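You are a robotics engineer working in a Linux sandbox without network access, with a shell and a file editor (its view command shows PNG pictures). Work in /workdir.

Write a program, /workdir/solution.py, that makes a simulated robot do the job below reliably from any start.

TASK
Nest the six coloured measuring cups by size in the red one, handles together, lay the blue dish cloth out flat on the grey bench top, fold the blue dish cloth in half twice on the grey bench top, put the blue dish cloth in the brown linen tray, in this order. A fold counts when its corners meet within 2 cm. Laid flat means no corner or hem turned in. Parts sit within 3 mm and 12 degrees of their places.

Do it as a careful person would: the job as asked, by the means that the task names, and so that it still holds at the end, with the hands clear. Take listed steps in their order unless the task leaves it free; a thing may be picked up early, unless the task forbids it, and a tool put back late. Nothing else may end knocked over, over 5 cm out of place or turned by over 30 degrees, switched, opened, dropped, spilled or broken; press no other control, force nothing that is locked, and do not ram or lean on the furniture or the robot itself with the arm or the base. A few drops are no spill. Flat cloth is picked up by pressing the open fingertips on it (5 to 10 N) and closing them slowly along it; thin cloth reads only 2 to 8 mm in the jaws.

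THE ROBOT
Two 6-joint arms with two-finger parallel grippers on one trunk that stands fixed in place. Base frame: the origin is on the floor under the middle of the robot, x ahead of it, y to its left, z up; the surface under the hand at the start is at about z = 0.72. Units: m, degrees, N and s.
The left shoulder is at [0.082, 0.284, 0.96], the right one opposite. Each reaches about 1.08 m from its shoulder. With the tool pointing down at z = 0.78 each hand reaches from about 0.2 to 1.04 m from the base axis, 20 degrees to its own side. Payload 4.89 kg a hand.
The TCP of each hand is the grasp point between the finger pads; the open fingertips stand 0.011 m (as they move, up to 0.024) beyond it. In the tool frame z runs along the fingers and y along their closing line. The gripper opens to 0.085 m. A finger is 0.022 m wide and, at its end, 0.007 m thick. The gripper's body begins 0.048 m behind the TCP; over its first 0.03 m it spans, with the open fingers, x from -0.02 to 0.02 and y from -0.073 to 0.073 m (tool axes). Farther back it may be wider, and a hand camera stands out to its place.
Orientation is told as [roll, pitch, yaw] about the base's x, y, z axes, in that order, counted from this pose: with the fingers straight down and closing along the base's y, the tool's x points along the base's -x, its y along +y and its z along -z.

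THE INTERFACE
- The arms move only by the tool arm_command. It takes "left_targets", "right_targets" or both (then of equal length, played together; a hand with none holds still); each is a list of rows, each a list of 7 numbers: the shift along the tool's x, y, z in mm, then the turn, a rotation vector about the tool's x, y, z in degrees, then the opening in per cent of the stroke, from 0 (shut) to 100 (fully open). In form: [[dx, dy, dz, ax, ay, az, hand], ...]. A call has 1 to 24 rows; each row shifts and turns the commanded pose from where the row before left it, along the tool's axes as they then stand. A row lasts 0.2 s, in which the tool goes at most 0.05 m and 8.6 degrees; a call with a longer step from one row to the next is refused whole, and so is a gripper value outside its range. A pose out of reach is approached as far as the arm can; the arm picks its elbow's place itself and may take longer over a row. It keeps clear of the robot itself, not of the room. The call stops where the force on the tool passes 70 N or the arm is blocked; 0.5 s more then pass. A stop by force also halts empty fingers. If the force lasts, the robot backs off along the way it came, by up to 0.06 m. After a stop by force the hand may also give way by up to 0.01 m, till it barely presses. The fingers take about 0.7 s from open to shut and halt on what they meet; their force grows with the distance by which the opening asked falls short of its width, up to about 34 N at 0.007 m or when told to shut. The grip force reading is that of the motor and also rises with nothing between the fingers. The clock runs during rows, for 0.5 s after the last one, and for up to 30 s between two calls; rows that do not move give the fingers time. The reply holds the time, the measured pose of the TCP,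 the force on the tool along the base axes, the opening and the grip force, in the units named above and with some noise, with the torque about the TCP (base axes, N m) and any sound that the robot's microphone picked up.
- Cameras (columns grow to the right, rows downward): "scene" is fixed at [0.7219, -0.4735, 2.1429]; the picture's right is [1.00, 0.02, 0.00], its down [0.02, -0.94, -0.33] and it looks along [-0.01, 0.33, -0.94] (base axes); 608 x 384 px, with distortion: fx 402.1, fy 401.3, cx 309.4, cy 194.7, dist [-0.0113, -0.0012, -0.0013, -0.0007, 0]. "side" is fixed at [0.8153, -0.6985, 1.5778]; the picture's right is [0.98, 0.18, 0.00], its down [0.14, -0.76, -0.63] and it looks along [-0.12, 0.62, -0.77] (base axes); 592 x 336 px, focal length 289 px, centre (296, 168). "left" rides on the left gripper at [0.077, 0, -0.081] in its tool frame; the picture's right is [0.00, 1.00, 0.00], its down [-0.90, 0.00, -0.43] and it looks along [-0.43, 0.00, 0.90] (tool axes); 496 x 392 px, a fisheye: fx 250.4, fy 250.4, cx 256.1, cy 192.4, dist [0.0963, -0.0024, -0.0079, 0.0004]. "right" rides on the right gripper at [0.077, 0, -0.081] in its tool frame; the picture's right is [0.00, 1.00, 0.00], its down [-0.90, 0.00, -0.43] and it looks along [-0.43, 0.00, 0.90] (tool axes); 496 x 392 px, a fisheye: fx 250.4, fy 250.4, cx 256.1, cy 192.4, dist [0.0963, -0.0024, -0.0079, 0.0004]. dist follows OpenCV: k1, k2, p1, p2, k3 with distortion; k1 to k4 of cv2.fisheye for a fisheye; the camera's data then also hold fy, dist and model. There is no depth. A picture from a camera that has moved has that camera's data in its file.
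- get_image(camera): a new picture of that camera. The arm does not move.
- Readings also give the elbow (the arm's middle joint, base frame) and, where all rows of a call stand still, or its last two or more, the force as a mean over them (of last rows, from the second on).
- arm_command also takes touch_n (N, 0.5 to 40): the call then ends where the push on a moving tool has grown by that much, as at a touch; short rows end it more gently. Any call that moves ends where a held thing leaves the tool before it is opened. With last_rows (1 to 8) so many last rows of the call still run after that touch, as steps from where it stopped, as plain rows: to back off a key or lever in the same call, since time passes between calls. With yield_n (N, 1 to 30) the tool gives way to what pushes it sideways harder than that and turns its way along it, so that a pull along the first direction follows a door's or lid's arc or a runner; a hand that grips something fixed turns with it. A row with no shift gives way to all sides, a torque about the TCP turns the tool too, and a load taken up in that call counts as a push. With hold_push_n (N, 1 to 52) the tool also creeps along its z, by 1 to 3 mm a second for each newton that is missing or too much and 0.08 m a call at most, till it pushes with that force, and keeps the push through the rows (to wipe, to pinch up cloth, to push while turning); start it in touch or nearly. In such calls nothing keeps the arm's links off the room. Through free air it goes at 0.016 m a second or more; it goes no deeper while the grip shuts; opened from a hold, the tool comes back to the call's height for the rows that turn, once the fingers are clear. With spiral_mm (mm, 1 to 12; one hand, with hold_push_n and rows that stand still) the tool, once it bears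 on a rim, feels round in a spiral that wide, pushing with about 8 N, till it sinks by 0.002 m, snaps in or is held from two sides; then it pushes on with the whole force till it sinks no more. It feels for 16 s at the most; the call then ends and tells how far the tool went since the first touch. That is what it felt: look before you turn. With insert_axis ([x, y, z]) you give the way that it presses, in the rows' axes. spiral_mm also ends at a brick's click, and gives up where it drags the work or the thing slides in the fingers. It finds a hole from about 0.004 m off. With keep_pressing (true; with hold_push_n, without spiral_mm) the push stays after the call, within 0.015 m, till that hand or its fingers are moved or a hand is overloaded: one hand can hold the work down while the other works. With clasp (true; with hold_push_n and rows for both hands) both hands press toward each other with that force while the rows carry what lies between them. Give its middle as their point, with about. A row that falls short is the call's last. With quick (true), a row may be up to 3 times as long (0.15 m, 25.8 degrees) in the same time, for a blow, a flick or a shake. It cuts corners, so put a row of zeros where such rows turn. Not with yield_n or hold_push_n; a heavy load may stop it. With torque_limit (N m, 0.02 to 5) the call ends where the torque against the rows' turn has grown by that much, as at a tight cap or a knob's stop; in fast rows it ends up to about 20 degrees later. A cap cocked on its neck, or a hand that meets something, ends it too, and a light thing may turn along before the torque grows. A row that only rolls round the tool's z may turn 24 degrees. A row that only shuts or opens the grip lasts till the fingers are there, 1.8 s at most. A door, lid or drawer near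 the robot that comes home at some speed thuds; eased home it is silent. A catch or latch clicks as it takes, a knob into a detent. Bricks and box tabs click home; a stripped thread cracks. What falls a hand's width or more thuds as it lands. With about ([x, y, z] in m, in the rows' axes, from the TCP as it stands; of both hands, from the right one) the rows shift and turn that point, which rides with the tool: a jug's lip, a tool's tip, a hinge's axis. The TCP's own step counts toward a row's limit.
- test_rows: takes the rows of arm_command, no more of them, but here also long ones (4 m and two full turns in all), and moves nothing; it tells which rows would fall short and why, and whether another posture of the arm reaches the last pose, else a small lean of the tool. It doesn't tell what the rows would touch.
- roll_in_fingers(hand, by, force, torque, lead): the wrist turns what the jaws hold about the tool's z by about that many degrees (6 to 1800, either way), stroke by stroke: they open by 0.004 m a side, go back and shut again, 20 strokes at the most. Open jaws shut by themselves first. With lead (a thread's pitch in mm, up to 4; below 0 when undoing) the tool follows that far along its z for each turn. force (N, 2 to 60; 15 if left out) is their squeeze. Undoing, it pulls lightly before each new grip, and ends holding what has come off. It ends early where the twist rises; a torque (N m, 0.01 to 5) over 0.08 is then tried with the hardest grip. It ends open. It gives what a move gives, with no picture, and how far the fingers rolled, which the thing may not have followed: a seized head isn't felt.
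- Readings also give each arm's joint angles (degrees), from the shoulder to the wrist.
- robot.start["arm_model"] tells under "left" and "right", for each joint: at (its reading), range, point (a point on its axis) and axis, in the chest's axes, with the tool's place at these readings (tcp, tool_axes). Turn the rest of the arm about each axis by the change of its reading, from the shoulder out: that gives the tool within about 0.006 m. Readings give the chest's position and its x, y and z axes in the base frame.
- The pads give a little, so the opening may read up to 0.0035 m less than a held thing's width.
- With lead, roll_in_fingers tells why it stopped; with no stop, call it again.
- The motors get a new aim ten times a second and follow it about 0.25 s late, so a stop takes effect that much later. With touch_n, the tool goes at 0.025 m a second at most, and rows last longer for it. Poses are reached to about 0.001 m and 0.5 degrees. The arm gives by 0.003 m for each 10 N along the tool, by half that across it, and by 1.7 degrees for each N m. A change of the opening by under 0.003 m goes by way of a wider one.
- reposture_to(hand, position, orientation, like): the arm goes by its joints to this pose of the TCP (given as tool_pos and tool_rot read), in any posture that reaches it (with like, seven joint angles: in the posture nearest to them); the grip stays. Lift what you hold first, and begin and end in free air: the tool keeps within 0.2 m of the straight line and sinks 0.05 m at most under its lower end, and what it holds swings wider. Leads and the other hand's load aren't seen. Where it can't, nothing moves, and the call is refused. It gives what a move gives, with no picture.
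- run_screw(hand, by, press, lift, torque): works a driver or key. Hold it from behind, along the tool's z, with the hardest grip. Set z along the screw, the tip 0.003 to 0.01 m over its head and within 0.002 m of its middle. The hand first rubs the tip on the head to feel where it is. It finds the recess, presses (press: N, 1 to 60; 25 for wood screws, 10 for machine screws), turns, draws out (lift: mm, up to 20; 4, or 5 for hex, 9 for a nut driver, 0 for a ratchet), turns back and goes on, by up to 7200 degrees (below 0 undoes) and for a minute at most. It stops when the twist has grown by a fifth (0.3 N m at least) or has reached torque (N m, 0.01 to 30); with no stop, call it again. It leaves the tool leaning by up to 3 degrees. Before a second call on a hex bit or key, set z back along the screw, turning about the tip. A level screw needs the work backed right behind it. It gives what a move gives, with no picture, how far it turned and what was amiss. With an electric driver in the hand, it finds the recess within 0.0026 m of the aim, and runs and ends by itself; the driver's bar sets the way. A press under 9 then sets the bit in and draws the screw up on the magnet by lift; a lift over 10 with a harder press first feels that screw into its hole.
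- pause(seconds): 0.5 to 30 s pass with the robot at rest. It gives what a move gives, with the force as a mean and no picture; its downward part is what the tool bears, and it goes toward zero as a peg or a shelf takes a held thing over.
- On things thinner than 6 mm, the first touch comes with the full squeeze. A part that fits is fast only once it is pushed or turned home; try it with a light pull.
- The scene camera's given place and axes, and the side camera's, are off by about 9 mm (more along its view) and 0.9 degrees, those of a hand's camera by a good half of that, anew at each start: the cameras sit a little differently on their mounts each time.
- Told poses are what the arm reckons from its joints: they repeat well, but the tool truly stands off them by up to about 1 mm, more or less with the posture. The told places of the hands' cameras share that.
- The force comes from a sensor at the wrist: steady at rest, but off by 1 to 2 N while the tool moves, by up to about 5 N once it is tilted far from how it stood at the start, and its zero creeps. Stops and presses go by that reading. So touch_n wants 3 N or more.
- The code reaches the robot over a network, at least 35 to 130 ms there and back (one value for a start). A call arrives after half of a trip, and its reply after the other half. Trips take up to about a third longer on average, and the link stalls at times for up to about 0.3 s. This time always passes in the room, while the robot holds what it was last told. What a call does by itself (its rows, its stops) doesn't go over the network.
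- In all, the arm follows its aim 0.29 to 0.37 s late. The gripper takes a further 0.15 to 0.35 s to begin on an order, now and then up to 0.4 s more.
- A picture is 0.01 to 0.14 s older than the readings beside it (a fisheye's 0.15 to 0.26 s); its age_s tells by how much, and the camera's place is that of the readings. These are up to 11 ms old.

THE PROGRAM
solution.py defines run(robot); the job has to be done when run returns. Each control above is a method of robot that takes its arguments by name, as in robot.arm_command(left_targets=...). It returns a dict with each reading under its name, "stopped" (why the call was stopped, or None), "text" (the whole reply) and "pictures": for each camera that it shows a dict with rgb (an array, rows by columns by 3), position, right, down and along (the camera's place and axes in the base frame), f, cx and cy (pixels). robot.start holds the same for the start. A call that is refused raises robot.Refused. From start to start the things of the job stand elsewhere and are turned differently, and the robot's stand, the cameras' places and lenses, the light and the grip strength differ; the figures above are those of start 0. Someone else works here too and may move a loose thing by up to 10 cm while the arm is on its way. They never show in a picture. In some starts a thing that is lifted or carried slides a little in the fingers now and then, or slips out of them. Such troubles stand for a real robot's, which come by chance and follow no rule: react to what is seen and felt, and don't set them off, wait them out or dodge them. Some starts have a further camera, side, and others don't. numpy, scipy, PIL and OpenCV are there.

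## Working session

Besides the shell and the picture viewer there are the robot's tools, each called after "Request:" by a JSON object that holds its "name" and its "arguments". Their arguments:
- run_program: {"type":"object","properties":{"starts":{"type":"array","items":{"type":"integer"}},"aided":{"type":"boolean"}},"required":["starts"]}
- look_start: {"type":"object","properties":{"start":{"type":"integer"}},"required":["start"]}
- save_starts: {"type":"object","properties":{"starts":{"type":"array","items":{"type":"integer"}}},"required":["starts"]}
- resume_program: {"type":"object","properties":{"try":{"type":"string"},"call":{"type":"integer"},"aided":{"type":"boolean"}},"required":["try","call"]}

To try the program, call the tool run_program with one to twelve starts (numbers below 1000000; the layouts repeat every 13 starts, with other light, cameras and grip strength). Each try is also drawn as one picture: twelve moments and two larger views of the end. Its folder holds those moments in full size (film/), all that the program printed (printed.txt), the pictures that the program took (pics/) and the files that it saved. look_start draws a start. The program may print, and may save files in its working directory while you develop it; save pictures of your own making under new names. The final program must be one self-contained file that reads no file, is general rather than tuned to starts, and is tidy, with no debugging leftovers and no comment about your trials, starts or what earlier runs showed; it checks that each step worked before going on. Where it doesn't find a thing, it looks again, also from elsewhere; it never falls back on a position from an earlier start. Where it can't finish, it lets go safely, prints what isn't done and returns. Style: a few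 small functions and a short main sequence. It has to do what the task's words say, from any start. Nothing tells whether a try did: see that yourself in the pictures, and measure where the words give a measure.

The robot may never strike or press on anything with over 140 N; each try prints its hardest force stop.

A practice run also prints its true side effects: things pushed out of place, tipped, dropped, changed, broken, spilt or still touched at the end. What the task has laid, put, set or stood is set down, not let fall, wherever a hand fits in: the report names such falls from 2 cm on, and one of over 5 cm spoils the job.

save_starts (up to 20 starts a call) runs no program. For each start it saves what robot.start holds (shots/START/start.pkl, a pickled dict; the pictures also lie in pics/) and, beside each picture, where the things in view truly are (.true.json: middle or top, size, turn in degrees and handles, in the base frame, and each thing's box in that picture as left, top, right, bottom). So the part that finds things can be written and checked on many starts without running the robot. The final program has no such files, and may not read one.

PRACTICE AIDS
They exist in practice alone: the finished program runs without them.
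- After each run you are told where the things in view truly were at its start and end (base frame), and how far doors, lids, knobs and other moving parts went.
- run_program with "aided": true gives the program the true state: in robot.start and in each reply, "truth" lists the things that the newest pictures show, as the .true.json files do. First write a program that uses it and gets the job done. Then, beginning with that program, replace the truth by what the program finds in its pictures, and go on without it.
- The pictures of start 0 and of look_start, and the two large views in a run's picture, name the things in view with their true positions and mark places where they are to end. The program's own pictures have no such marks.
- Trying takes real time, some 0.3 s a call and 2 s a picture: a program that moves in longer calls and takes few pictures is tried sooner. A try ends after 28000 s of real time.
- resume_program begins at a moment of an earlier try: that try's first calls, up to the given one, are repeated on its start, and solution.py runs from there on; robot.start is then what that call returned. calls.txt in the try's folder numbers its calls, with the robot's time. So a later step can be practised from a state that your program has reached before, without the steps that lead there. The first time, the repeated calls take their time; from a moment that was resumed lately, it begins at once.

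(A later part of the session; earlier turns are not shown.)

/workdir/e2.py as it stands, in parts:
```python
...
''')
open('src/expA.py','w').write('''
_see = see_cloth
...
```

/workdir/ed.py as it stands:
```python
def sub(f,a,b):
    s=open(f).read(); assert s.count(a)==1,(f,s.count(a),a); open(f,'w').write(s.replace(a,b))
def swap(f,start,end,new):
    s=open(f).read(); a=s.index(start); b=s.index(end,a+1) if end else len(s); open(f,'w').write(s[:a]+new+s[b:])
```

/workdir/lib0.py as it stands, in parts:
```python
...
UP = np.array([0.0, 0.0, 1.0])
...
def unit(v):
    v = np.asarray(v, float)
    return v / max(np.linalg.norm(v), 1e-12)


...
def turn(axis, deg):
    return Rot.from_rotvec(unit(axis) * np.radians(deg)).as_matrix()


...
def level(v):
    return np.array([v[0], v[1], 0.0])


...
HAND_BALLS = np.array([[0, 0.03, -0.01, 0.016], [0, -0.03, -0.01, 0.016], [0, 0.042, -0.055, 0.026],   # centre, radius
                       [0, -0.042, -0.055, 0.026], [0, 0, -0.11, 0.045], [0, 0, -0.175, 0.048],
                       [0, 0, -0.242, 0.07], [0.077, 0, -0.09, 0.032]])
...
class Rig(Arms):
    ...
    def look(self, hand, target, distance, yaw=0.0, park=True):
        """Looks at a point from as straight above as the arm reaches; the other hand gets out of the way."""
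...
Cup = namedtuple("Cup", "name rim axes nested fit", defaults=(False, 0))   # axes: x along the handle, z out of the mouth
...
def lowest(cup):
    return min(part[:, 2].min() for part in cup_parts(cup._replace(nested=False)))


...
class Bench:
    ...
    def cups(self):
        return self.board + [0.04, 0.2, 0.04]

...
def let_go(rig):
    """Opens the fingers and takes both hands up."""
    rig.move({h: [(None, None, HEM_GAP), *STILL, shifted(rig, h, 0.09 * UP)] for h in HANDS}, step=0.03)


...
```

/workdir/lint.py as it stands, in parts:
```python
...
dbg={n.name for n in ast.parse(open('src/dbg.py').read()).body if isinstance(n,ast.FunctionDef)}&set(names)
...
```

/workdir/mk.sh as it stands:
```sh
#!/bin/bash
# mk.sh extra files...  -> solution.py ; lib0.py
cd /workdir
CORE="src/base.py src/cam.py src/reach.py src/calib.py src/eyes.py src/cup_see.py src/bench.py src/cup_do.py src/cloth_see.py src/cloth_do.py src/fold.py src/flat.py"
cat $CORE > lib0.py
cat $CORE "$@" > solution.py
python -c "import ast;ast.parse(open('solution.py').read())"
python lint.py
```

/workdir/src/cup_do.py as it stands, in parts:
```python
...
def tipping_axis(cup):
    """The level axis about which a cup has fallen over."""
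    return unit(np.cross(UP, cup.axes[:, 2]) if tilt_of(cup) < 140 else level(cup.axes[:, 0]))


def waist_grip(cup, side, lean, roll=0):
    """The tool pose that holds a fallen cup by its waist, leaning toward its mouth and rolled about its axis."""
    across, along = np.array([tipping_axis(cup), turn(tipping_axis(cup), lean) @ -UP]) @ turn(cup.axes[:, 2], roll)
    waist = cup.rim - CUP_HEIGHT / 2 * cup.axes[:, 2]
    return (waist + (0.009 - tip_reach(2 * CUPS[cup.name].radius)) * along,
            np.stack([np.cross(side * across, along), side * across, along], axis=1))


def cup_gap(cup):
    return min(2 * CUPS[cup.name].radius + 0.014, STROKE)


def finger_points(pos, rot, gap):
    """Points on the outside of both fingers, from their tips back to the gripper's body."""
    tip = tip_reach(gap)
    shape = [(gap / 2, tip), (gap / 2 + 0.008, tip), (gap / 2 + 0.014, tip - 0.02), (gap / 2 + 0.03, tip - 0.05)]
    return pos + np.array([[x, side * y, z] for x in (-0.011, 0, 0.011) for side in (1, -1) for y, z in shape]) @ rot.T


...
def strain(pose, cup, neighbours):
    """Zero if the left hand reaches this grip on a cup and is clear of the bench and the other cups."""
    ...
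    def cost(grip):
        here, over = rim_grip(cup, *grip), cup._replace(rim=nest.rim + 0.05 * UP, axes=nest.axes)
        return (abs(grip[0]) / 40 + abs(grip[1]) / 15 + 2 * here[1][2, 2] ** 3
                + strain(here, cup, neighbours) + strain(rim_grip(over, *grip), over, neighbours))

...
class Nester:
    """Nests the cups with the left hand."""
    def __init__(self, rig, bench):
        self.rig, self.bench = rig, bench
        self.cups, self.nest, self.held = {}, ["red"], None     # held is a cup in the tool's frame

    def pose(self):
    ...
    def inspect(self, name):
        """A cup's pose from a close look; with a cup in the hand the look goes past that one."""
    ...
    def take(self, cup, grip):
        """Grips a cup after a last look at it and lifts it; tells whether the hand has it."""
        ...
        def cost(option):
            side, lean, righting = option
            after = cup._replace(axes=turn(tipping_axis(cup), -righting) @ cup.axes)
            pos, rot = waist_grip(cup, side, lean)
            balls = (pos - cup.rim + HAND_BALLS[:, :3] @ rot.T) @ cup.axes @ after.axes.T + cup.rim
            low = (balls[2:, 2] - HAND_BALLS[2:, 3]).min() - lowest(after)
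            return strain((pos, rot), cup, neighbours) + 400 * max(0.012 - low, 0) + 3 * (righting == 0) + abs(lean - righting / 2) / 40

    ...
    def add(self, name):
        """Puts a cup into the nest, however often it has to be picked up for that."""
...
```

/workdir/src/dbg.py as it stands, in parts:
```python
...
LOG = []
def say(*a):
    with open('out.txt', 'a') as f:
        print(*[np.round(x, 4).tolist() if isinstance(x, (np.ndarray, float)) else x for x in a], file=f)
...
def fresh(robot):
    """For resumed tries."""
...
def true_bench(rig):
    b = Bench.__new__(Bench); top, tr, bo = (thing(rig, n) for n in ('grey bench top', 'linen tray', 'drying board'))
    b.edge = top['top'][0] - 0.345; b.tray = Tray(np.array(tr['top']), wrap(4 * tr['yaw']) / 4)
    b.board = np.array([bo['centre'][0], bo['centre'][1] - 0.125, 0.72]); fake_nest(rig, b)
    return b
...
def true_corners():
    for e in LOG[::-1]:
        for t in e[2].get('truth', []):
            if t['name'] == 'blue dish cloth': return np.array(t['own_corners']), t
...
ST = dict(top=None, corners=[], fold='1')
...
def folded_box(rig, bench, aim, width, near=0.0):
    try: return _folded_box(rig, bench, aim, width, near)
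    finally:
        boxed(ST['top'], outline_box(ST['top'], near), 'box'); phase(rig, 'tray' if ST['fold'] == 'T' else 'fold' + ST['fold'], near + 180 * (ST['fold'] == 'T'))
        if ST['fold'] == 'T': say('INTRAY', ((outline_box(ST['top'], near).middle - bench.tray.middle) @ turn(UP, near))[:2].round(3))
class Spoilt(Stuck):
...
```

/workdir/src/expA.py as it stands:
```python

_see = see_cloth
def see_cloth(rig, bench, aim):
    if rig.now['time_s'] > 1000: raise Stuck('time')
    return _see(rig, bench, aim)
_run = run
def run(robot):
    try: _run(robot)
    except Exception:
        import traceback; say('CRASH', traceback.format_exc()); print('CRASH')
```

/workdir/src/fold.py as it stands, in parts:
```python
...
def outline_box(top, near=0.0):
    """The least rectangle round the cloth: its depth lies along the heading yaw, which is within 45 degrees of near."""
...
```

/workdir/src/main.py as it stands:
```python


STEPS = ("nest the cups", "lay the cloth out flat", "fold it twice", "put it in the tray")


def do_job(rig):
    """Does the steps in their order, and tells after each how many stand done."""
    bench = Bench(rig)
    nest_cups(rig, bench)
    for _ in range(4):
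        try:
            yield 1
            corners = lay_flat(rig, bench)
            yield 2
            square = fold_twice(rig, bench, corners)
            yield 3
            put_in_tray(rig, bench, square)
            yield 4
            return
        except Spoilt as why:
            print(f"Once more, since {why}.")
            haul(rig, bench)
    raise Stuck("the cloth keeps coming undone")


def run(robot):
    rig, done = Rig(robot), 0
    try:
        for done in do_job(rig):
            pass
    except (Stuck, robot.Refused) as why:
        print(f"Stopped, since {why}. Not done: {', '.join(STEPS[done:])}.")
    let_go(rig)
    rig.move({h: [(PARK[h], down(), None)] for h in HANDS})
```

```bash
cd /workdir && grep -n "def waist_grip" -A8 src/cup_do.py && grep -n "def slide_folded" -A3 src/fold.py && grep -n "x + TAB" src/fold.py && grep -n "def stand_up" -A32 src/cup_do.py && cat mock.py | head -60
```

```text
19:def waist_grip(cup, side, lean, roll=0):
20-    """The tool pose that holds a fallen cup by its waist, leaning toward its mouth and rolled about its axis."""
21-    across, along = np.array([tipping_axis(cup), turn(tipping_axis(cup), lean) @ -UP]) @ turn(cup.axes[:, 2], roll)
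22-    waist = cup.rim - CUP_HEIGHT / 2 * cup.axes[:, 2]
23-    return (waist + (0.009 - tip_reach(2 * CUPS[cup.name].radius)) * along,
24-            np.stack([np.cross(side * across, along), side * across, along], axis=1))
25-
26-
27-def cup_gap(cup):
49:def slide_folded(rig, places, gap=STROKE, height=0.004):
50-    """Presses on the folded cloth with the right hand at the first of these places and yaws, and slides it through the others."""
51-    slide(rig, [{"right": reached("right", level(place) + (BENCH_Z + height) * UP, down(yaw), gap)} for place, yaw in places])
52-
130:    if not carry(rig, [pair(middle - (x + TAB) * heading(yaw) + height * UP, yaw, span, facing, lean)
200:    def stand_up(self, cup):
201-        """Sets a fallen cup down on a bare spot: a quarter turn more upright, or else where the hand can do that."""
202-        neighbours, quarter = self.neighbours(cup.name), min(tilt_of(cup), 94)
203-        spots = bare_spots(Colours(self.rig.look("left", self.bench.cups - [0.06, 0, 0], 0.45)), self.bench)
204-
205-        def cost(option):
206-            side, lean, righting = option
207-            after = cup._replace(axes=turn(tipping_axis(cup), -righting) @ cup.axes)
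208-            pos, rot = waist_grip(cup, side, lean)
209-            balls = (pos - cup.rim + HAND_BALLS[:, :3] @ rot.T) @ cup.axes @ after.axes.T + cup.rim
210-            low = (balls[2:, 2] - HAND_BALLS[2:, 3]).min() - lowest(after)
211-            return strain((pos, rot), cup, neighbours) + 400 * max(0.012 - low, 0) + 3 * (righting == 0) + abs(lean - righting / 2) / 40
212-
213-        side, lean, righting = min(itertools.product((1, -1), range(-30, 61, 5), (quarter, 0)), key=cost)
214-        if not self.take(cup, lambda seen: waist_grip(seen, side, lean)):
215-            return
216-        axes = turn(tipping_axis(cup), -righting) @ cup.axes
217-        places = [cup._replace(rim=spot + CUP_HEIGHT / 2 * level(turn(UP, yaw) @ axes[:, 2]), axes=turn(UP, yaw) @ axes)
218-                  for spot in spots[::1 + len(spots) // 40] for yaw in range(0, 360, 20)]
219-        places = [place._replace(rim=place.rim + (BENCH_Z + 0.006 - lowest(place)) * UP) for place in places]
220-
221-        def crowding(place):
222-            regrip = waist_grip(place, 1, 45) if tilt_of(place) > 50 else rim_grip(place, 0, 0)
223-            room = cup_distance(neighbours, np.vstack(cup_parts(place))).min()
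224-            return (strain(self.pose_for(place.rim, place.axes), place, neighbours) + strain(regrip, place, neighbours)
225-                    + 100 * max(0.04 - room, 0))
226-
227-        place = min(places, key=crowding)
228-        self.rig.go("left", self.rig.pos("left") + 0.04 * UP, leaned("left", self.rig.pos("left") + 0.04 * UP, self.pose()[1]))
229-        self.set_down(place)
230-
231-    def align(self):
232-        """Brings the held cup over the nest, handle over handle; gives the nest's top cup, or None if the cup is lost."""
"""Kinematic smoke test: mock.py START [flat] -- runs solution.py on a fake robot with a planar picture of the start."""
import sys, os, pickle, json, glob, runpy
sys.path.insert(0, '/workdir')
from lib0 import *
n = int(sys.argv[1]); mode = sys.argv[2] if len(sys.argv) > 2 else 'heap'
S = pickle.load(open(f'/workdir/shots/{n}/start.pkl', 'rb'))
T = {}
for f in glob.glob(f'/workdir/shots/{n}/pics/*.true.json'):
    for t in json.load(open(f))['things']: T[t['name']] = t
class Refused(Exception): pass
class Mock:
    Refused = Refused
    def __init__(s):
        s.start = dict(S, mock=True); s.start['truth'] = list(T.values()); s.now = {k: v for k, v in S.items() if k != 'pictures'}; s.calls = 0
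        s.pose = {h: [np.array(S[h + '_tool_pos']), down(*np.array(S[h + '_tool_rot'])[::-1])] for h in HANDS}
    def reply(s, **k):
        s.calls += 1
        if s.calls > 1500: raise SystemExit('too many calls')
        for h in HANDS:
            s.now[h + '_tool_pos'] = s.pose[h][0].tolist(); s.now[h + '_tool_rot'] = Rot.from_matrix(s.pose[h][1] @ DOWN).as_euler('xyz', degrees=True).tolist()
        return {**s.now, 'stopped': None, 'text': '', 'pictures': {}, 'truth': s.start['truth'], **k}
    def arm_command(s, left_targets=None, right_targets=None, quick=False, **k):
        assert set(k) <= {'touch_n', 'hold_push_n', 'last_rows', 'yield_n', 'spiral_mm', 'keep_pressing', 'about', 'insert_axis'}, k
        R = {h: r for h, r in zip(HANDS, (left_targets, right_targets)) if r is not None}
        assert len({len(r) for r in R.values()}) == 1 and 1 <= len(next(iter(R.values()))) <= 24
        json.dumps(R); json.dumps(k)
        for i in range(len(next(iter(R.values())))):
            for h, rows in R.items():
                r = np.array(rows[i]); f = 3 if quick else 1
                assert np.linalg.norm(r[:3]) <= 50 * f and np.linalg.norm(r[3:6]) <= 8.6 * f and 0 <= r[6] <= 100, r
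                p, m = s.pose[h]; s.pose[h] = [p + m @ r[:3] / 1000, m @ Rot.from_rotvec(r[3:6], degrees=True).as_matrix()]
                s.now[h + '_finger_gap'] = max(r[6] / 100 * 0.0852, 0.002)
                j = list(s.now[h + '_joint angles']); j[-1] -= OUTWARD[h] * r[5]; s.now[h + '_joint angles'] = j
                if abs(j[-1]) > 178 and False or abs(wrist_roll(h, *s.pose[h])) > 175: print('roll', s.calls, h)
                if stretch(h, *s.pose[h]) > 0.815: print('reach', s.calls, h, s.pose[h][0].round(3), round(stretch(h, *s.pose[h]), 3))
            if room_between(s.pose) < 0: print('crowd', s.calls, round(room_between(s.pose), 3), [s.pose[h][0].round(2) for h in HANDS])
            s.now['time_s'] += 0.2
        s.now['time_s'] += 0.6
        return s.reply()
    def pause(s, seconds): return s.reply()
    def get_image(s, camera):
        p = dict(S['pictures'][camera])
        if camera in HANDS:
            mount = find_mount(p)[0] if camera not in MOUNT else MOUNT[camera]; MOUNT[camera] = mount
            v = View(p); v.pos, v.axes = mounted(*s.pose[camera], mount)
            h, w = v.rgb.shape[:2]; pts = v.on_plane(np.stack(np.meshgrid(np.arange(w), np.arange(h)), -1), 0.73)
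            im = View(S['pictures']['side' if 'side' in S['pictures'] else 'scene']).sample(pts)
            if mode == 'flat':
                c = np.array(T['blue dish cloth']['centre']); u = (pts - c) @ heading(3) + SIDE / 2; t = (pts - c) @ heading(93) + SIDE / 2
                inside = (u > 0) & (u < SIDE) & (t > 0) & (t < SIDE); b = stripes(t)[..., None]
                im[inside] = (b * [48, 79, 130] + (1 - b) * 150)[inside]
            p['rgb'] = im
        return {'pictures': {camera: p}, 'truth': s.start['truth']}
MOUNT = {}
os.makedirs('/tmp/mock', exist_ok=True); os.chdir('/tmp/mock'); os.system('rm -f /tmp/mock/*')
m = Mock(); runpy.run_path('/workdir/solution.py')['run'](m); print('calls', m.calls, 'time', round(m.now['time_s']))
```

```bash
cd /workdir && python - <<'E'
from ed import *
swap('src/cup_do.py','''        def cost(option):
            side, lean, righting = option''','''        axes = turn(tipping_axis(cup), -righting) @ cup.axes
        places''','''        def cost(option):
            side, lean, roll, righting = option
            after = cup._replace(axes=turn(tipping_axis(cup), -righting) @ cup.axes)
            pos, rot = waist_grip(cup, side, lean, roll)
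            balls = (pos - cup.rim + HAND_BALLS[:, :3] @ rot.T) @ cup.axes @ after.axes.T + cup.rim
            low = min((balls[2:, 2] - HAND_BALLS[2:, 3]).min() - lowest(after),
                      finger_points(pos, rot, cup_gap(cup))[:, 2].min() - lowest(cup) + 0.009)
            again = sum(np.trace(rot.T @ tried) > 2.9 for tried in self.tried)
            return (strain((pos, rot), cup, neighbours) + 400 * max(0.012 - low, 0) + 3 * (righting == 0) + again
                    + abs(lean - righting / 2) / 40 + abs(roll) / 10)

        *grip, righting = min(itertools.product((1, -1), range(-30, 61, 5), range(-24, 25, 8), (quarter, 0)), key=cost)
        if not self.take(cup, lambda seen: waist_grip(seen, *grip)):
            return self.tried.append(waist_grip(cup, *grip)[1])
''')
sub('src/cup_do.py','''        self.cups, self.nest, self.held = {}, ["red"], None     # held is a cup in the tool's frame
''','''        self.cups, self.nest = {}, ["red"]
        self.held, self.tried = None, []       # a cup in the tool's frame; tool axes that didn't get hold of a fallen cup
''')
E
cat > src/expP.py <<'E'

def run(robot):
    rig = fresh(robot); bench = true_bench(rig)
    n = Nester(rig, bench); n.nest = ['red', 'orange', 'yellow']
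    for i, name in enumerate(n.nest):
        n.cups[name] = Cup(name, np.array([0.775, 0.2225, 0.788 + 0.004 * i]), turn(UP, 90), i > 0, 1)
    n.inspect('yellow')
    try: n.add('green')
    except Stuck as why: say('STUCK', why)
    let_go(rig)
E
./mk.sh src/dbg.py src/expP.py
```

```text
unused ['nest_cups', 'fold_twice', 'put_in_tray', 'lay_flat', 'STEPS', 'do_job']
CLASH with dbg {'folded_box'}
```

Request:
{"name": "resume_program", "arguments": {"try": "057_start238", "call": 59, "aided": true}}

```text
start 238: the program ran to its end; ended at 201 s after 63 calls; force stops 0; side effects: none; picture: runs/059_start238/film.png
truly, at the start (base frame, m): orange nesting cup middle [0.889, 0.425, 0.76], turned 139.0 degrees; yellow nesting cup middle [0.608, 0.478, 0.747], turned 95.0 degrees; green nesting cup middle [0.946, 0.225, 0.748], turned -94.0 degrees; blue nesting cup middle [0.722, 0.42, 0.76], turned 100.0 degrees; purple nesting cup middle [0.671, 0.255, 0.76], turned 90.0 degrees; blue dish cloth middle [0.816, -0.108, 0.741], its own corners [[0.771, -0.133, 0.721], [0.848, -0.199, 0.721], [0.855, -0.168, 0.724], [0.787, 0.044, 0.721]], 23% lying open; grey bench top top [0.889, -0.04, 0.72], turned -90.0 degrees; linen tray top [0.884, -0.346, 0.725], turned -101.0 degrees; red nesting cup middle [0.775, 0.245, 0.76], turned 90.0 degrees; drying board middle [0.744, 0.295, 0.726], turned -90.0 degrees
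truly, at the end (base frame, m): orange nesting cup middle [0.776, 0.246, 0.764], turned 89.0 degrees; yellow nesting cup middle [0.776, 0.248, 0.768], turned 90.0 degrees; green nesting cup middle [0.775, 0.251, 0.772], turned 91.0 degrees; blue nesting cup middle [0.722, 0.42, 0.76], turned 100.0 degrees; purple nesting cup middle [0.671, 0.255, 0.76], turned 90.0 degrees; blue dish cloth middle [0.816, -0.108, 0.741], its own corners [[0.771, -0.133, 0.721], [0.848, -0.199, 0.721], [0.855, -0.168, 0.724], [0.787, 0.044, 0.721]], 23% lying open; grey bench top top [0.889, -0.04, 0.72], turned -90.0 degrees; linen tray top [0.884, -0.346, 0.725], turned -101.0 degrees; red nesting cup middle [0.775, 0.245, 0.76], turned 90.0 degrees; drying board middle [0.744, 0.295, 0.726], turned -90.0 degrees
truly, parts that move: door lever turns from 0 (shut) to 40 (open) degrees: -0 at the start, -0 to -0 on the way, -0 at the end
```

```bash
cd /workdir && cut -c1-200 runs/059_start238/out.txt
```

```text
stand green 106.8
TRY green 0.0589 132.7
stand green 141.8
TRY green 0.0596 166.0
TRY green 0.0616 192.7
seated green True 198.5
```

```bash
cd /workdir
python - <<'E'
from ed import *
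sub('src/dbg.py','''        if ST['fold'] == 'T': say('INTRAY',''','''        if ST['fold'] in 'T2' and true_corners():
            k = true_corners()[0].mean(0); out = unit(level(k - outline_box(ST['top'], near).middle))
            rig.look('right', k - 0.02 * out, 0.2); rig.look('right', k + [0.0, 0.11 * np.sign(out[1]), 0], 0.17); say('STACK #%d' % (len(LOG) - 2), ST['fold'], near)
        if ST['fold'] == 'T': say('INTRAY',''')
sub('src/expA.py','1000','1100')
E
./mk.sh src/main.py src/dbg.py src/expM.py && cat src/expM.py && python mock.py 4 flat | tail -5; ./mk.sh src/main.py src/dbg.py src/expA.py
```

```text
CLASH with dbg {'folded_box'}

G = run.__globals__
G['Bench'].__init__ = lambda self, rig: self.__dict__.update(true_bench(rig).__dict__)
G['nest_cups'] = lambda rig, bench: None
G['see_corner'] = lambda rig, bench, c: rig.look(HANDS[int(c.pos[1] < bench.lane)], c.pos, 0.25) and c
G['closer_corner'] = lambda view, c: c._replace(kind=int(c.hems.sum(0)[0] > 0))
G['folded_box'] = lambda rig, bench, aim, width, near=0: rig.look('right', aim, 0.5) and Box(aim, 0, 0.17, 0.16, 1)
calls 63 time 194
CLASH with dbg {'folded_box'}
```

Request:
{"name": "run_program", "arguments": {"starts": [243,244,245,246,247,248,249,250,251,252,253,254], "aided": true}}

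```text
start 243: the program ran to its end; ended at 1127 s after 485 calls; force stops 0; side effects: none; picture: runs/060_start243/film.png
truly, at the start (base frame, m): orange nesting cup middle [0.761, 0.472, 0.75], turned 44.0 degrees; yellow nesting cup middle [0.505, 0.433, 0.76], turned 84.0 degrees; green nesting cup middle [0.873, 0.241, 0.748], turned 22.0 degrees; blue nesting cup middle [0.623, 0.336, 0.76], turned -90.0 degrees; purple nesting cup middle [0.53, 0.255, 0.76], turned 104.0 degrees; blue dish cloth middle [0.726, -0.073, 0.745], its own corners [[0.673, -0.088, 0.721], [0.732, -0.165, 0.721], [0.756, -0.129, 0.721], [0.743, 0.065, 0.721]], 21% lying open; grey bench top top [0.789, -0.04, 0.72], turned -90.0 degrees; linen tray top [0.648, -0.357, 0.725], turned -79.0 degrees; red nesting cup middle [0.675, 0.245, 0.76], turned 90.0 degrees; drying board middle [0.644, 0.295, 0.726], turned -90.0 degrees; brown linen tray middle [0.648, -0.357, 0.735], turned -79.0 degrees
truly, at the end (base frame, m): orange nesting cup middle [0.675, 0.247, 0.764], turned 90.0 degrees; yellow nesting cup middle [0.675, 0.249, 0.768], turned 90.0 degrees; green nesting cup middle [0.675, 0.25, 0.772], turned 90.0 degrees; blue nesting cup middle [0.675, 0.251, 0.776], turned 91.0 degrees; purple nesting cup middle [0.675, 0.254, 0.78], turned 90.0 degrees; blue dish cloth middle [0.754, 0.066, 0.73], its own corners [[0.738, -0.098, 0.721], [0.609, 0.122, 0.721], [0.635, 0.108, 0.728], [0.722, -0.041, 0.723]], 40% lying open; grey bench top top [0.789, -0.04, 0.72], turned -90.0 degrees; linen tray top [0.648, -0.357, 0.725], turned -79.0 degrees; brown linen tray middle [0.648, -0.357, 0.735], turned -79.0 degrees; drying board middle [0.644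, 0.295, 0.726], turned -90.0 degrees; red nesting cup middle [0.675, 0.245, 0.76], turned 90.0 degrees; door lever middle [0.339, 0.772, 1.021], turned to -0.0 degrees (shut 0.0, open 40.0)
truly, parts that move: door lever turns from 0 (shut) to 40 (open) degrees: -0 at the start, -0 to -0 on the way, -0 at the end
Once more, since the corners of a fold don't meet.
Stopped, since time. Not done: lay the cloth out flat, fold it twice, put it in the tray.

start 244: the program ran to its end; ended at 546 s after 254 calls; force stops 0; side effects: none; picture: runs/060_start244/film.png
truly, at the start (base frame, m): orange nesting cup middle [0.85, 0.412, 0.76], turned 28.0 degrees; yellow nesting cup middle [0.583, 0.335, 0.76], turned 100.0 degrees; green nesting cup middle [0.971, 0.198, 0.745], turned 11.0 degrees; blue nesting cup middle [0.723, 0.336, 0.76], turned -90.0 degrees; purple nesting cup middle [0.683, 0.182, 0.76], turned -98.0 degrees; blue dish cloth middle [0.744, -0.044, 0.744], its own corners [[0.686, -0.055, 0.721], [0.726, -0.14, 0.721], [0.78, -0.11, 0.721], [0.755, 0.093, 0.731]], 20% lying open; grey bench top top [0.889, -0.04, 0.72], turned -90.0 degrees; linen tray top [0.796, -0.427, 0.725], turned -70.0 degrees; drying board middle [0.744, 0.295, 0.726], turned -90.0 degrees; red nesting cup middle [0.775, 0.245, 0.76], turned 90.0 degrees; brown linen tray middle [0.796, -0.427, 0.735], turned -70.0 degrees
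truly, at the end (base frame, m): orange nesting cup middle [0.775, 0.246, 0.764], turned 90.0 degrees; yellow nesting cup middle [0.775, 0.248, 0.768], turned 90.0 degrees; green nesting cup middle [0.776, 0.251, 0.772], turned 90.0 degrees; blue nesting cup middle [0.775, 0.252, 0.776], turned 89.0 degrees; purple nesting cup middle [0.743, 0.237, 0.78], turned 150.0 degrees; blue dish cloth middle [0.789, -0.419, 0.729], its own corners [[0.841, -0.324, 0.731], [0.83, -0.312, 0.731], [0.831, -0.314, 0.727], [0.834, -0.316, 0.726]], 27% lying open; grey bench top top [0.889, -0.04, 0.72], turned -90.0 degrees; linen tray top [0.796, -0.427, 0.725], turned -70.0 degrees; drying board middle [0.744, 0.295, 0.726], turned -90.0 degrees; door lever middle [0.439, 0.772, 1.021], turned to -0.0 degrees (shut 0.0, open 40.0); brown linen tray middle [0.796, -0.427, 0.735], turned -70.0 degrees; red nesting cup middle [0.775, 0.245, 0.76], turned 90.0 degrees
truly, parts that move: door lever turns from 0 (shut) to 40 (open) degrees: -0 at the start, -0 to -0 on the way, -0 at the end

start 245: the program ran to its end; ended at 1109 s after 465 calls; force stops 0; side effects: none; picture: runs/060_start245/film.png
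truly, at the start (base frame, m): orange nesting cup middle [0.85, 0.443, 0.756], turned -9.0 degrees; yellow nesting cup middle [0.588, 0.375, 0.76], turned 86.0 degrees; green nesting cup middle [0.863, 0.166, 0.76], turned -91.0 degrees; blue nesting cup middle [0.716, 0.415, 0.76], turned 83.0 degrees; purple nesting cup middle [0.624, 0.184, 0.76], turned -179.0 degrees; blue dish cloth middle [0.716, -0.066, 0.742], its own corners [[0.662, -0.059, 0.721], [0.678, -0.152, 0.721], [0.703, -0.136, 0.722], [0.819, 0.02, 0.721]], 22% lying open; grey bench top top [0.889, -0.04, 0.72], turned -90.0 degrees; linen tray top [0.87, -0.423, 0.725], turned -121.0 degrees; red nesting cup middle [0.775, 0.245, 0.76], turned 90.0 degrees; drying board middle [0.744, 0.295, 0.726], turned -90.0 degrees
truly, at the end (base frame, m): orange nesting cup middle [0.775, 0.246, 0.764], turned 90.0 degrees; yellow nesting cup middle [0.775, 0.248, 0.768], turned 90.0 degrees; green nesting cup middle [0.776, 0.25, 0.772], turned 89.0 degrees; blue nesting cup middle [0.775, 0.251, 0.776], turned 90.0 degrees; purple nesting cup middle [0.775, 0.254, 0.78], turned 91.0 degrees; blue dish cloth middle [0.76, -0.048, 0.722], its own corners [[0.84, 0.121, 0.723], [0.84, 0.118, 0.721], [0.84, -0.214, 0.721], [0.838, -0.207, 0.736]], 50% lying open; grey bench top top [0.889, -0.04, 0.72], turned -90.0 degrees; linen tray top [0.87, -0.423, 0.725], turned -121.0 degrees; drying board middle [0.744, 0.295, 0.726], turned -90.0 degrees; door lever middle [0.439, 0.772, 1.021], turned to -0.0 degrees (shut 0.0, open 40.0); red nesting cup middle [0.775, 0.245, 0.76], turned 90.0 degrees; brown linen tray middle [0.87, -0.423, 0.735], turned -121.0 degrees
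truly, parts that move: door lever turns from 0 (shut) to 40 (open) degrees: -0 at the start, -0 to -0 on the way, -0 at the end
Stopped, since time. Not done: fold it twice, put it in the tray.

start 246: the program ran to its end; ended at 621 s after 302 calls; force stops 0; side effects: none; picture: runs/060_start246/film.png
truly, at the start (base frame, m): orange nesting cup middle [0.727, 0.342, 0.76], turned -90.0 degrees; yellow nesting cup middle [0.491, 0.425, 0.76], turned 95.0 degrees; green nesting cup middle [0.876, 0.231, 0.738], turned -14.0 degrees; blue nesting cup middle [0.623, 0.336, 0.76], turned -90.0 degrees; purple nesting cup middle [0.511, 0.265, 0.76], turned 161.0 degrees; blue dish cloth middle [0.609, -0.072, 0.744], its own corners [[0.556, -0.075, 0.721], [0.601, -0.155, 0.721], [0.615, -0.127, 0.721], [0.649, 0.063, 0.721]], 22% lying open; grey bench top top [0.789, -0.04, 0.72], turned -90.0 degrees; linen tray top [0.727, -0.394, 0.725], turned -124.0 degrees; drying board middle [0.644, 0.295, 0.726], turned -90.0 degrees; red nesting cup middle [0.675, 0.245, 0.76], turned 90.0 degrees; brown linen tray middle [0.727, -0.394, 0.735], turned -124.0 degrees
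truly, at the end (base frame, m): orange nesting cup middle [0.675, 0.247, 0.764], turned 90.0 degrees; yellow nesting cup middle [0.675, 0.25, 0.768], turned 90.0 degrees; green nesting cup middle [0.675, 0.251, 0.772], turned 90.0 degrees; blue nesting cup middle [0.675, 0.253, 0.776], turned 90.0 degrees; purple nesting cup middle [0.675, 0.256, 0.78], turned 90.0 degrees; blue dish cloth middle [0.717, -0.385, 0.729], its own corners [[0.708, -0.279, 0.731], [0.693, -0.296, 0.741], [0.684, -0.276, 0.729], [0.685, -0.277, 0.726]], 27% lying open; grey bench top top [0.789, -0.04, 0.72], turned -90.0 degrees; linen tray top [0.727, -0.394, 0.725], turned -124.0 degrees; drying board middle [0.644, 0.295, 0.726], turned -90.0 degrees; red nesting cup middle [0.675, 0.245, 0.76], turned 90.0 degrees; brown linen tray middle [0.727, -0.394, 0.735], turned -124.0 degrees; door lever middle [0.339, 0.772, 1.021], turned to -0.0 degrees (shut 0.0, open 40.0)
truly, parts that move: door lever turns from 0 (shut) to 40 (open) degrees: -0 at the start, -0 to -0 on the way, -0 at the end

start 247: the program ran to its end; ended at 676 s after 328 calls; force stops 0; side effects: none; picture: runs/060_start247/film.png
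truly, at the start (base frame, m): orange nesting cup middle [0.797, 0.457, 0.748], turned 177.0 degrees; yellow nesting cup middle [0.599, 0.431, 0.758], turned -48.0 degrees; green nesting cup middle [0.904, 0.325, 0.76], turned 19.0 degrees; blue nesting cup middle [0.723, 0.336, 0.76], turned -90.0 degrees; purple nesting cup middle [0.671, 0.255, 0.76], turned 90.0 degrees; blue dish cloth middle [0.705, -0.099, 0.743], its own corners [[0.649, -0.088, 0.721], [0.642, -0.199, 0.721], [0.696, -0.16, 0.721], [0.766, 0.028, 0.721]], 22% lying open; grey bench top top [0.889, -0.04, 0.72], turned -90.0 degrees; linen tray top [0.818, -0.374, 0.725], turned -75.0 degrees; drying board middle [0.744, 0.295, 0.726], turned -90.0 degrees; red nesting cup middle [0.775, 0.245, 0.76], turned 90.0 degrees
truly, at the end (base frame, m): orange nesting cup middle [0.775, 0.246, 0.764], turned 90.0 degrees; yellow nesting cup middle [0.775, 0.248, 0.768], turned 90.0 degrees; green nesting cup middle [0.775, 0.251, 0.772], turned 90.0 degrees; blue nesting cup middle [0.776, 0.251, 0.776], turned 90.0 degrees; purple nesting cup middle [0.776, 0.255, 0.78], turned 89.0 degrees; blue dish cloth middle [0.817, -0.364, 0.729], its own corners [[0.872, -0.263, 0.729], [0.853, -0.273, 0.735], [0.88, -0.27, 0.726], [0.881, -0.267, 0.728]], 27% lying open; grey bench top top [0.889, -0.04, 0.72], turned -90.0 degrees; linen tray top [0.818, -0.374, 0.725], turned -75.0 degrees; drying board middle [0.744, 0.295, 0.726], turned -90.0 degrees; door lever middle [0.439, 0.772, 1.021], turned to -0.0 degrees (shut 0.0, open 40.0); red nesting cup middle [0.775, 0.245, 0.76], turned 90.0 degrees; brown linen tray middle [0.818, -0.374, 0.735], turned -75.0 degrees
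truly, parts that move: door lever turns from 0 (shut) to 40 (open) degrees: -0 at the start, -0 to -0 on the way, -0 at the end

start 248: the program ran to its end; ended at 690 s after 304 calls; force stops 0; side effects: none; picture: runs/060_start248/film.png
truly, at the start (base frame, m): orange nesting cup middle [0.764, 0.463, 0.75], turned 46.0 degrees; yellow nesting cup middle [0.519, 0.34, 0.76], turned -90.0 degrees; green nesting cup middle [0.827, 0.186, 0.76], turned -31.0 degrees; blue nesting cup middle [0.623, 0.336, 0.76], turned -90.0 degrees; purple nesting cup middle [0.571, 0.255, 0.76], turned 90.0 degrees; blue dish cloth middle [0.612, -0.096, 0.741], its own corners [[0.55, -0.092, 0.721], [0.564, -0.186, 0.721], [0.636, -0.17, 0.721], [0.697, 0.012, 0.721]], 22% lying open; grey bench top top [0.789, -0.04, 0.72], turned -90.0 degrees; linen tray top [0.718, -0.419, 0.725], turned -90.0 degrees; red nesting cup middle [0.675, 0.245, 0.76], turned 90.0 degrees; drying board middle [0.644, 0.295, 0.726], turned -90.0 degrees; brown linen tray middle [0.718, -0.419, 0.735], turned -90.0 degrees
truly, at the end (base frame, m): orange nesting cup middle [0.677, 0.246, 0.764], turned 89.0 degrees; yellow nesting cup middle [0.678, 0.247, 0.768], turned 89.0 degrees; green nesting cup middle [0.678, 0.248, 0.772], turned 89.0 degrees; blue nesting cup middle [0.678, 0.25, 0.776], turned 90.0 degrees; purple nesting cup middle [0.678, 0.253, 0.78], turned 90.0 degrees; blue dish cloth middle [0.718, -0.411, 0.73], its own corners [[0.805, -0.331, 0.73], [0.798, -0.33, 0.736], [0.795, -0.334, 0.736], [0.785, -0.329, 0.726]], 27% lying open; grey bench top top [0.789, -0.04, 0.72], turned -90.0 degrees; linen tray top [0.718, -0.419, 0.725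], turned -90.0 degrees; drying board middle [0.644, 0.295, 0.726], turned -90.0 degrees; brown linen tray middle [0.718, -0.419, 0.735], turned -90.0 degrees; red nesting cup middle [0.675, 0.245, 0.76], turned 90.0 degrees; door lever middle [0.339, 0.772, 1.021], turned to -0.0 degrees (shut 0.0, open 40.0)
truly, parts that move: door lever turns from 0 (shut) to 40 (open) degrees: -0 at the start, -0 to -0 on the way, -0 at the end

start 249: the program ran to its end; ended at 704 s after 308 calls; force stops 0; side effects: none; picture: runs/060_start249/film.png
truly, at the start (base frame, m): orange nesting cup middle [0.727, 0.442, 0.76], turned -90.0 degrees; yellow nesting cup middle [0.491, 0.374, 0.76], turned -71.0 degrees; green nesting cup middle [0.808, 0.251, 0.748], turned 16.0 degrees; blue nesting cup middle [0.623, 0.436, 0.76], turned -90.0 degrees; purple nesting cup middle [0.522, 0.221, 0.748], turned -130.0 degrees; blue dish cloth middle [0.646, -0.014, 0.74], its own corners [[0.592, -0.044, 0.721], [0.643, -0.118, 0.721], [0.68, -0.081, 0.721], [0.668, 0.14, 0.721]], 23% lying open; grey bench top top [0.789, 0.06, 0.72], turned -90.0 degrees; linen tray top [0.749, -0.273, 0.725], turned -67.0 degrees; red nesting cup middle [0.675, 0.345, 0.76], turned 90.0 degrees; drying board middle [0.644, 0.395, 0.726], turned -90.0 degrees; brown linen tray middle [0.749, -0.273, 0.735], turned -67.0 degrees
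truly, at the end (base frame, m): orange nesting cup middle [0.676, 0.347, 0.764], turned 90.0 degrees; yellow nesting cup middle [0.675, 0.348, 0.768], turned 90.0 degrees; green nesting cup middle [0.675, 0.351, 0.772], turned 89.0 degrees; blue nesting cup middle [0.676, 0.352, 0.776], turned 89.0 degrees; purple nesting cup middle [0.675, 0.354, 0.78], turned 91.0 degrees; blue dish cloth middle [0.75, -0.262, 0.729], its own corners [[0.795, -0.17, 0.735], [0.788, -0.165, 0.74], [0.79, -0.154, 0.728], [0.788, -0.148, 0.726]], 27% lying open; grey bench top top [0.789, 0.06, 0.72], turned -90.0 degrees; linen tray top [0.749, -0.274, 0.725], turned -67.0 degrees; red nesting cup middle [0.675, 0.345, 0.76], turned 90.0 degrees; drying board middle [0.644, 0.395, 0.726], turned -90.0 degrees; brown linen tray middle [0.749, -0.274, 0.735], turned -67.0 degrees

start 250: the program ran to its end; ended at 859 s after 392 calls; force stops 0; side effects: none; picture: runs/060_start250/film.png
truly, at the start (base frame, m): orange nesting cup middle [0.777, 0.392, 0.76], turned -90.0 degrees; yellow nesting cup middle [0.557, 0.446, 0.76], turned 18.0 degrees; green nesting cup middle [0.87, 0.181, 0.748], turned -15.0 degrees; blue nesting cup middle [0.673, 0.386, 0.76], turned -90.0 degrees; purple nesting cup middle [0.605, 0.278, 0.76], turned 2.0 degrees; blue dish cloth middle [0.627, -0.032, 0.74], its own corners [[0.583, -0.053, 0.721], [0.633, -0.136, 0.721], [0.658, -0.094, 0.722], [0.652, 0.131, 0.723]], 24% lying open; grey bench top top [0.839, 0.01, 0.72], turned -90.0 degrees; linen tray top [0.717, -0.298, 0.725], turned -85.0 degrees; red nesting cup middle [0.725, 0.295, 0.76], turned 90.0 degrees; drying board middle [0.694, 0.345, 0.726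], turned -90.0 degrees; brown linen tray middle [0.717, -0.298, 0.735], turned -85.0 degrees
truly, at the end (base frame, m): orange nesting cup middle [0.726, 0.299, 0.764], turned 90.0 degrees; yellow nesting cup middle [0.726, 0.301, 0.768], turned 90.0 degrees; green nesting cup middle [0.725, 0.302, 0.772], turned 91.0 degrees; blue nesting cup middle [0.726, 0.305, 0.776], turned 91.0 degrees; purple nesting cup middle [0.726, 0.308, 0.78], turned 88.0 degrees; blue dish cloth middle [0.718, -0.284, 0.728], its own corners [[0.787, -0.196, 0.729], [0.791, -0.197, 0.729], [0.79, -0.202, 0.733], [0.786, -0.194, 0.734]], 26% lying open; grey bench top top [0.839, 0.01, 0.72], turned -90.0 degrees; linen tray top [0.717, -0.298, 0.725], turned -85.0 degrees; drying board middle [0.694, 0.346, 0.726], turned -90.0 degrees; red nesting cup middle [0.725, 0.297, 0.76], turned 90.0 degrees; brown linen tray middle [0.717, -0.298, 0.735], turned -85.0 degrees
truly, parts that move: door lever turns from 0 (shut) to 40 (open) degrees: -0 at the start, -0 to -0 on the way, -0 at the end

start 251: the program ran to its end; ended at 489 s after 254 calls; force stops 0; side effects: none; picture: runs/060_start251/film.png
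truly, at the start (base frame, m): orange nesting cup middle [0.889, 0.425, 0.76], turned 139.0 degrees; yellow nesting cup middle [0.608, 0.478, 0.747], turned 95.0 degrees; green nesting cup middle [0.946, 0.225, 0.748], turned -94.0 degrees; blue nesting cup middle [0.722, 0.42, 0.76], turned 100.0 degrees; purple nesting cup middle [0.671, 0.255, 0.76], turned 90.0 degrees; blue dish cloth middle [0.816, -0.108, 0.741], its own corners [[0.771, -0.133, 0.721], [0.848, -0.199, 0.721], [0.855, -0.168, 0.724], [0.787, 0.044, 0.721]], 23% lying open; grey bench top top [0.889, -0.04, 0.72], turned -90.0 degrees; linen tray top [0.884, -0.346, 0.725], turned -101.0 degrees; red nesting cup middle [0.775, 0.245, 0.76], turned 90.0 degrees; drying board middle [0.744, 0.295, 0.726], turned -90.0 degrees
truly, at the end (base frame, m): orange nesting cup middle [0.775, 0.249, 0.764], turned 90.0 degrees; yellow nesting cup middle [0.775, 0.25, 0.768], turned 90.0 degrees; green nesting cup middle [0.776, 0.251, 0.772], turned 89.0 degrees; blue nesting cup middle [0.776, 0.253, 0.776], turned 89.0 degrees; purple nesting cup middle [0.777, 0.256, 0.78], turned 90.0 degrees; blue dish cloth middle [0.882, -0.338, 0.729], its own corners [[0.976, -0.279, 0.726], [0.972, -0.277, 0.73], [0.975, -0.274, 0.728], [0.976, -0.278, 0.727]], 26% lying open; grey bench top top [0.889, -0.04, 0.72], turned -90.0 degrees; linen tray top [0.884, -0.346, 0.725], turned -101.0 degrees; drying board middle [0.744, 0.295, 0.726], turned -90.0 degrees; door lever middle [0.439, 0.772, 1.021], turned to -0.0 degrees (shut 0.0, open 40.0); red nesting cup middle [0.775, 0.246, 0.76], turned 90.0 degrees
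truly, parts that move: door lever turns from 0 (shut) to 40 (open) degrees: -0 at the start, -0 to -0 on the way, -0 at the end

start 252: the program ran to its end; ended at 504 s after 241 calls; force stops 0; side effects: none; picture: runs/060_start252/film.png
truly, at the start (base frame, m): orange nesting cup middle [0.861, 0.415, 0.76], turned 3.0 degrees; yellow nesting cup middle [0.605, 0.402, 0.76], turned -26.0 degrees; green nesting cup middle [0.915, 0.224, 0.76], turned -33.0 degrees; blue nesting cup middle [0.723, 0.337, 0.76], turned -90.0 degrees; purple nesting cup middle [0.615, 0.232, 0.76], turned 102.0 degrees; blue dish cloth middle [0.709, -0.074, 0.743], its own corners [[0.656, -0.065, 0.721], [0.662, -0.158, 0.721], [0.694, -0.154, 0.721], [0.805, 0.047, 0.721]], 23% lying open; grey bench top top [0.889, -0.04, 0.72], turned -90.0 degrees; linen tray top [0.833, -0.433, 0.725], turned -128.0 degrees; drying board middle [0.744, 0.295, 0.726], turned -90.0 degrees; red nesting cup middle [0.775, 0.246, 0.76], turned 90.0 degrees; door lever middle [0.439, 0.772, 1.021], turned to -0.0 degrees (shut 0.0, open 40.0)
truly, at the end (base frame, m): orange nesting cup middle [0.775, 0.247, 0.764], turned 90.0 degrees; yellow nesting cup middle [0.776, 0.249, 0.768], turned 90.0 degrees; green nesting cup middle [0.776, 0.25, 0.772], turned 90.0 degrees; blue nesting cup middle [0.776, 0.251, 0.776], turned 90.0 degrees; purple nesting cup middle [0.776, 0.255, 0.78], turned 89.0 degrees; blue dish cloth middle [0.832, -0.423, 0.729], its own corners [[0.825, -0.312, 0.726], [0.825, -0.335, 0.731], [0.821, -0.308, 0.729], [0.821, -0.309, 0.727]], 27% lying open; grey bench top top [0.889, -0.04, 0.72], turned -90.0 degrees; linen tray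 top [0.833, -0.433, 0.725], turned -128.0 degrees; drying board middle [0.744, 0.295, 0.726], turned -90.0 degrees; door lever middle [0.439, 0.772, 1.021], turned to -0.0 degrees (shut 0.0, open 40.0); red nesting cup middle [0.775, 0.246, 0.76], turned 90.0 degrees; brown linen tray middle [0.833, -0.433, 0.735], turned -128.0 degrees
truly, parts that move: door lever turns from 0 (shut) to 40 (open) degrees: -0 at the start, -0 to -0 on the way, -0 at the end

start 253: the program ran to its end; ended at 527 s after 247 calls; force stops 0; side effects: none; picture: runs/060_start253/film.png
truly, at the start (base frame, m): orange nesting cup middle [0.682, 0.491, 0.76], turned 75.0 degrees; yellow nesting cup middle [0.459, 0.408, 0.76], turned -128.0 degrees; green nesting cup middle [0.78, 0.254, 0.76], turned 40.0 degrees; blue nesting cup middle [0.573, 0.386, 0.76], turned -90.0 degrees; purple nesting cup middle [0.506, 0.228, 0.76], turned -131.0 degrees; blue dish cloth middle [0.64, -0.016, 0.744], its own corners [[0.579, -0.019, 0.721], [0.61, -0.12, 0.721], [0.645, -0.099, 0.721], [0.682, 0.144, 0.725]], 22% lying open; grey bench top top [0.739, 0.01, 0.72], turned -90.0 degrees; linen tray top [0.591, -0.346, 0.725], turned -65.0 degrees; red nesting cup middle [0.625, 0.295, 0.76], turned 90.0 degrees; drying board middle [0.594, 0.345, 0.726], turned -90.0 degrees; brown linen tray middle [0.591, -0.346, 0.735], turned -65.0 degrees
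truly, at the end (base frame, m): orange nesting cup middle [0.624, 0.296, 0.764], turned 90.0 degrees; yellow nesting cup middle [0.625, 0.298, 0.768], turned 90.0 degrees; green nesting cup middle [0.625, 0.3, 0.772], turned 90.0 degrees; blue nesting cup middle [0.625, 0.302, 0.776], turned 90.0 degrees; purple nesting cup middle [0.625, 0.305, 0.78], turned 90.0 degrees; blue dish cloth middle [0.593, -0.328, 0.73], its own corners [[0.632, -0.218, 0.726], [0.631, -0.217, 0.727], [0.627, -0.22, 0.734], [0.636, -0.236, 0.731]], 26% lying open; grey bench top top [0.739, 0.01, 0.72], turned -90.0 degrees; linen tray top [0.591, -0.346, 0.725], turned -65.0 degrees; brown linen tray middle [0.591, -0.346, 0.735], turned -65.0 degrees; drying board middle [0.594, 0.345, 0.726], turned -90.0 degrees; red nesting cup middle [0.625, 0.295, 0.76], turned 90.0 degrees

start 254: the program ran to its end; ended at 517 s after 252 calls; force stops 0; side effects: none; picture: runs/060_start254/film.png
truly, at the start (base frame, m): orange nesting cup middle [0.677, 0.392, 0.76], turned -90.0 degrees; yellow nesting cup middle [0.452, 0.46, 0.76], turned 100.0 degrees; green nesting cup middle [0.812, 0.194, 0.738], turned -33.0 degrees; blue nesting cup middle [0.573, 0.386, 0.76], turned -90.0 degrees; purple nesting cup middle [0.515, 0.234, 0.748], turned 96.0 degrees; blue dish cloth middle [0.659, -0.074, 0.746], its own corners [[0.61, -0.081, 0.721], [0.637, -0.179, 0.721], [0.691, -0.15, 0.721], [0.715, 0.044, 0.721]], 20% lying open; grey bench top top [0.739, 0.01, 0.72], turned -90.0 degrees; linen tray top [0.712, -0.358, 0.725], turned -105.0 degrees; red nesting cup middle [0.625, 0.295, 0.76], turned 90.0 degrees; drying board middle [0.594, 0.345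, 0.726], turned -90.0 degrees
truly, at the end (base frame, m): orange nesting cup middle [0.625, 0.297, 0.764], turned 90.0 degrees; yellow nesting cup middle [0.626, 0.299, 0.768], turned 90.0 degrees; green nesting cup middle [0.626, 0.3, 0.772], turned 89.0 degrees; blue nesting cup middle [0.626, 0.302, 0.776], turned 89.0 degrees; purple nesting cup middle [0.626, 0.305, 0.78], turned 89.0 degrees; blue dish cloth middle [0.71, -0.356, 0.73], its own corners [[0.804, -0.309, 0.731], [0.803, -0.293, 0.729], [0.805, -0.293, 0.728], [0.806, -0.292, 0.726]], 26% lying open; grey bench top top [0.739, 0.01, 0.72], turned -90.0 degrees; linen tray top [0.712, -0.358, 0.725], turned -105.0 degrees; drying board middle [0.594, 0.345, 0.726], turned -90.0 degrees; red nesting cup middle [0.625, 0.295, 0.76], turned 90.0 degrees; brown linen tray middle [0.712, -0.358, 0.735], turned -105.0 degrees
truly, parts that move: door lever turns from 0 (shut) to 40 (open) degrees: -0 at the start, -0 to -0 on the way, -0 at the end
```

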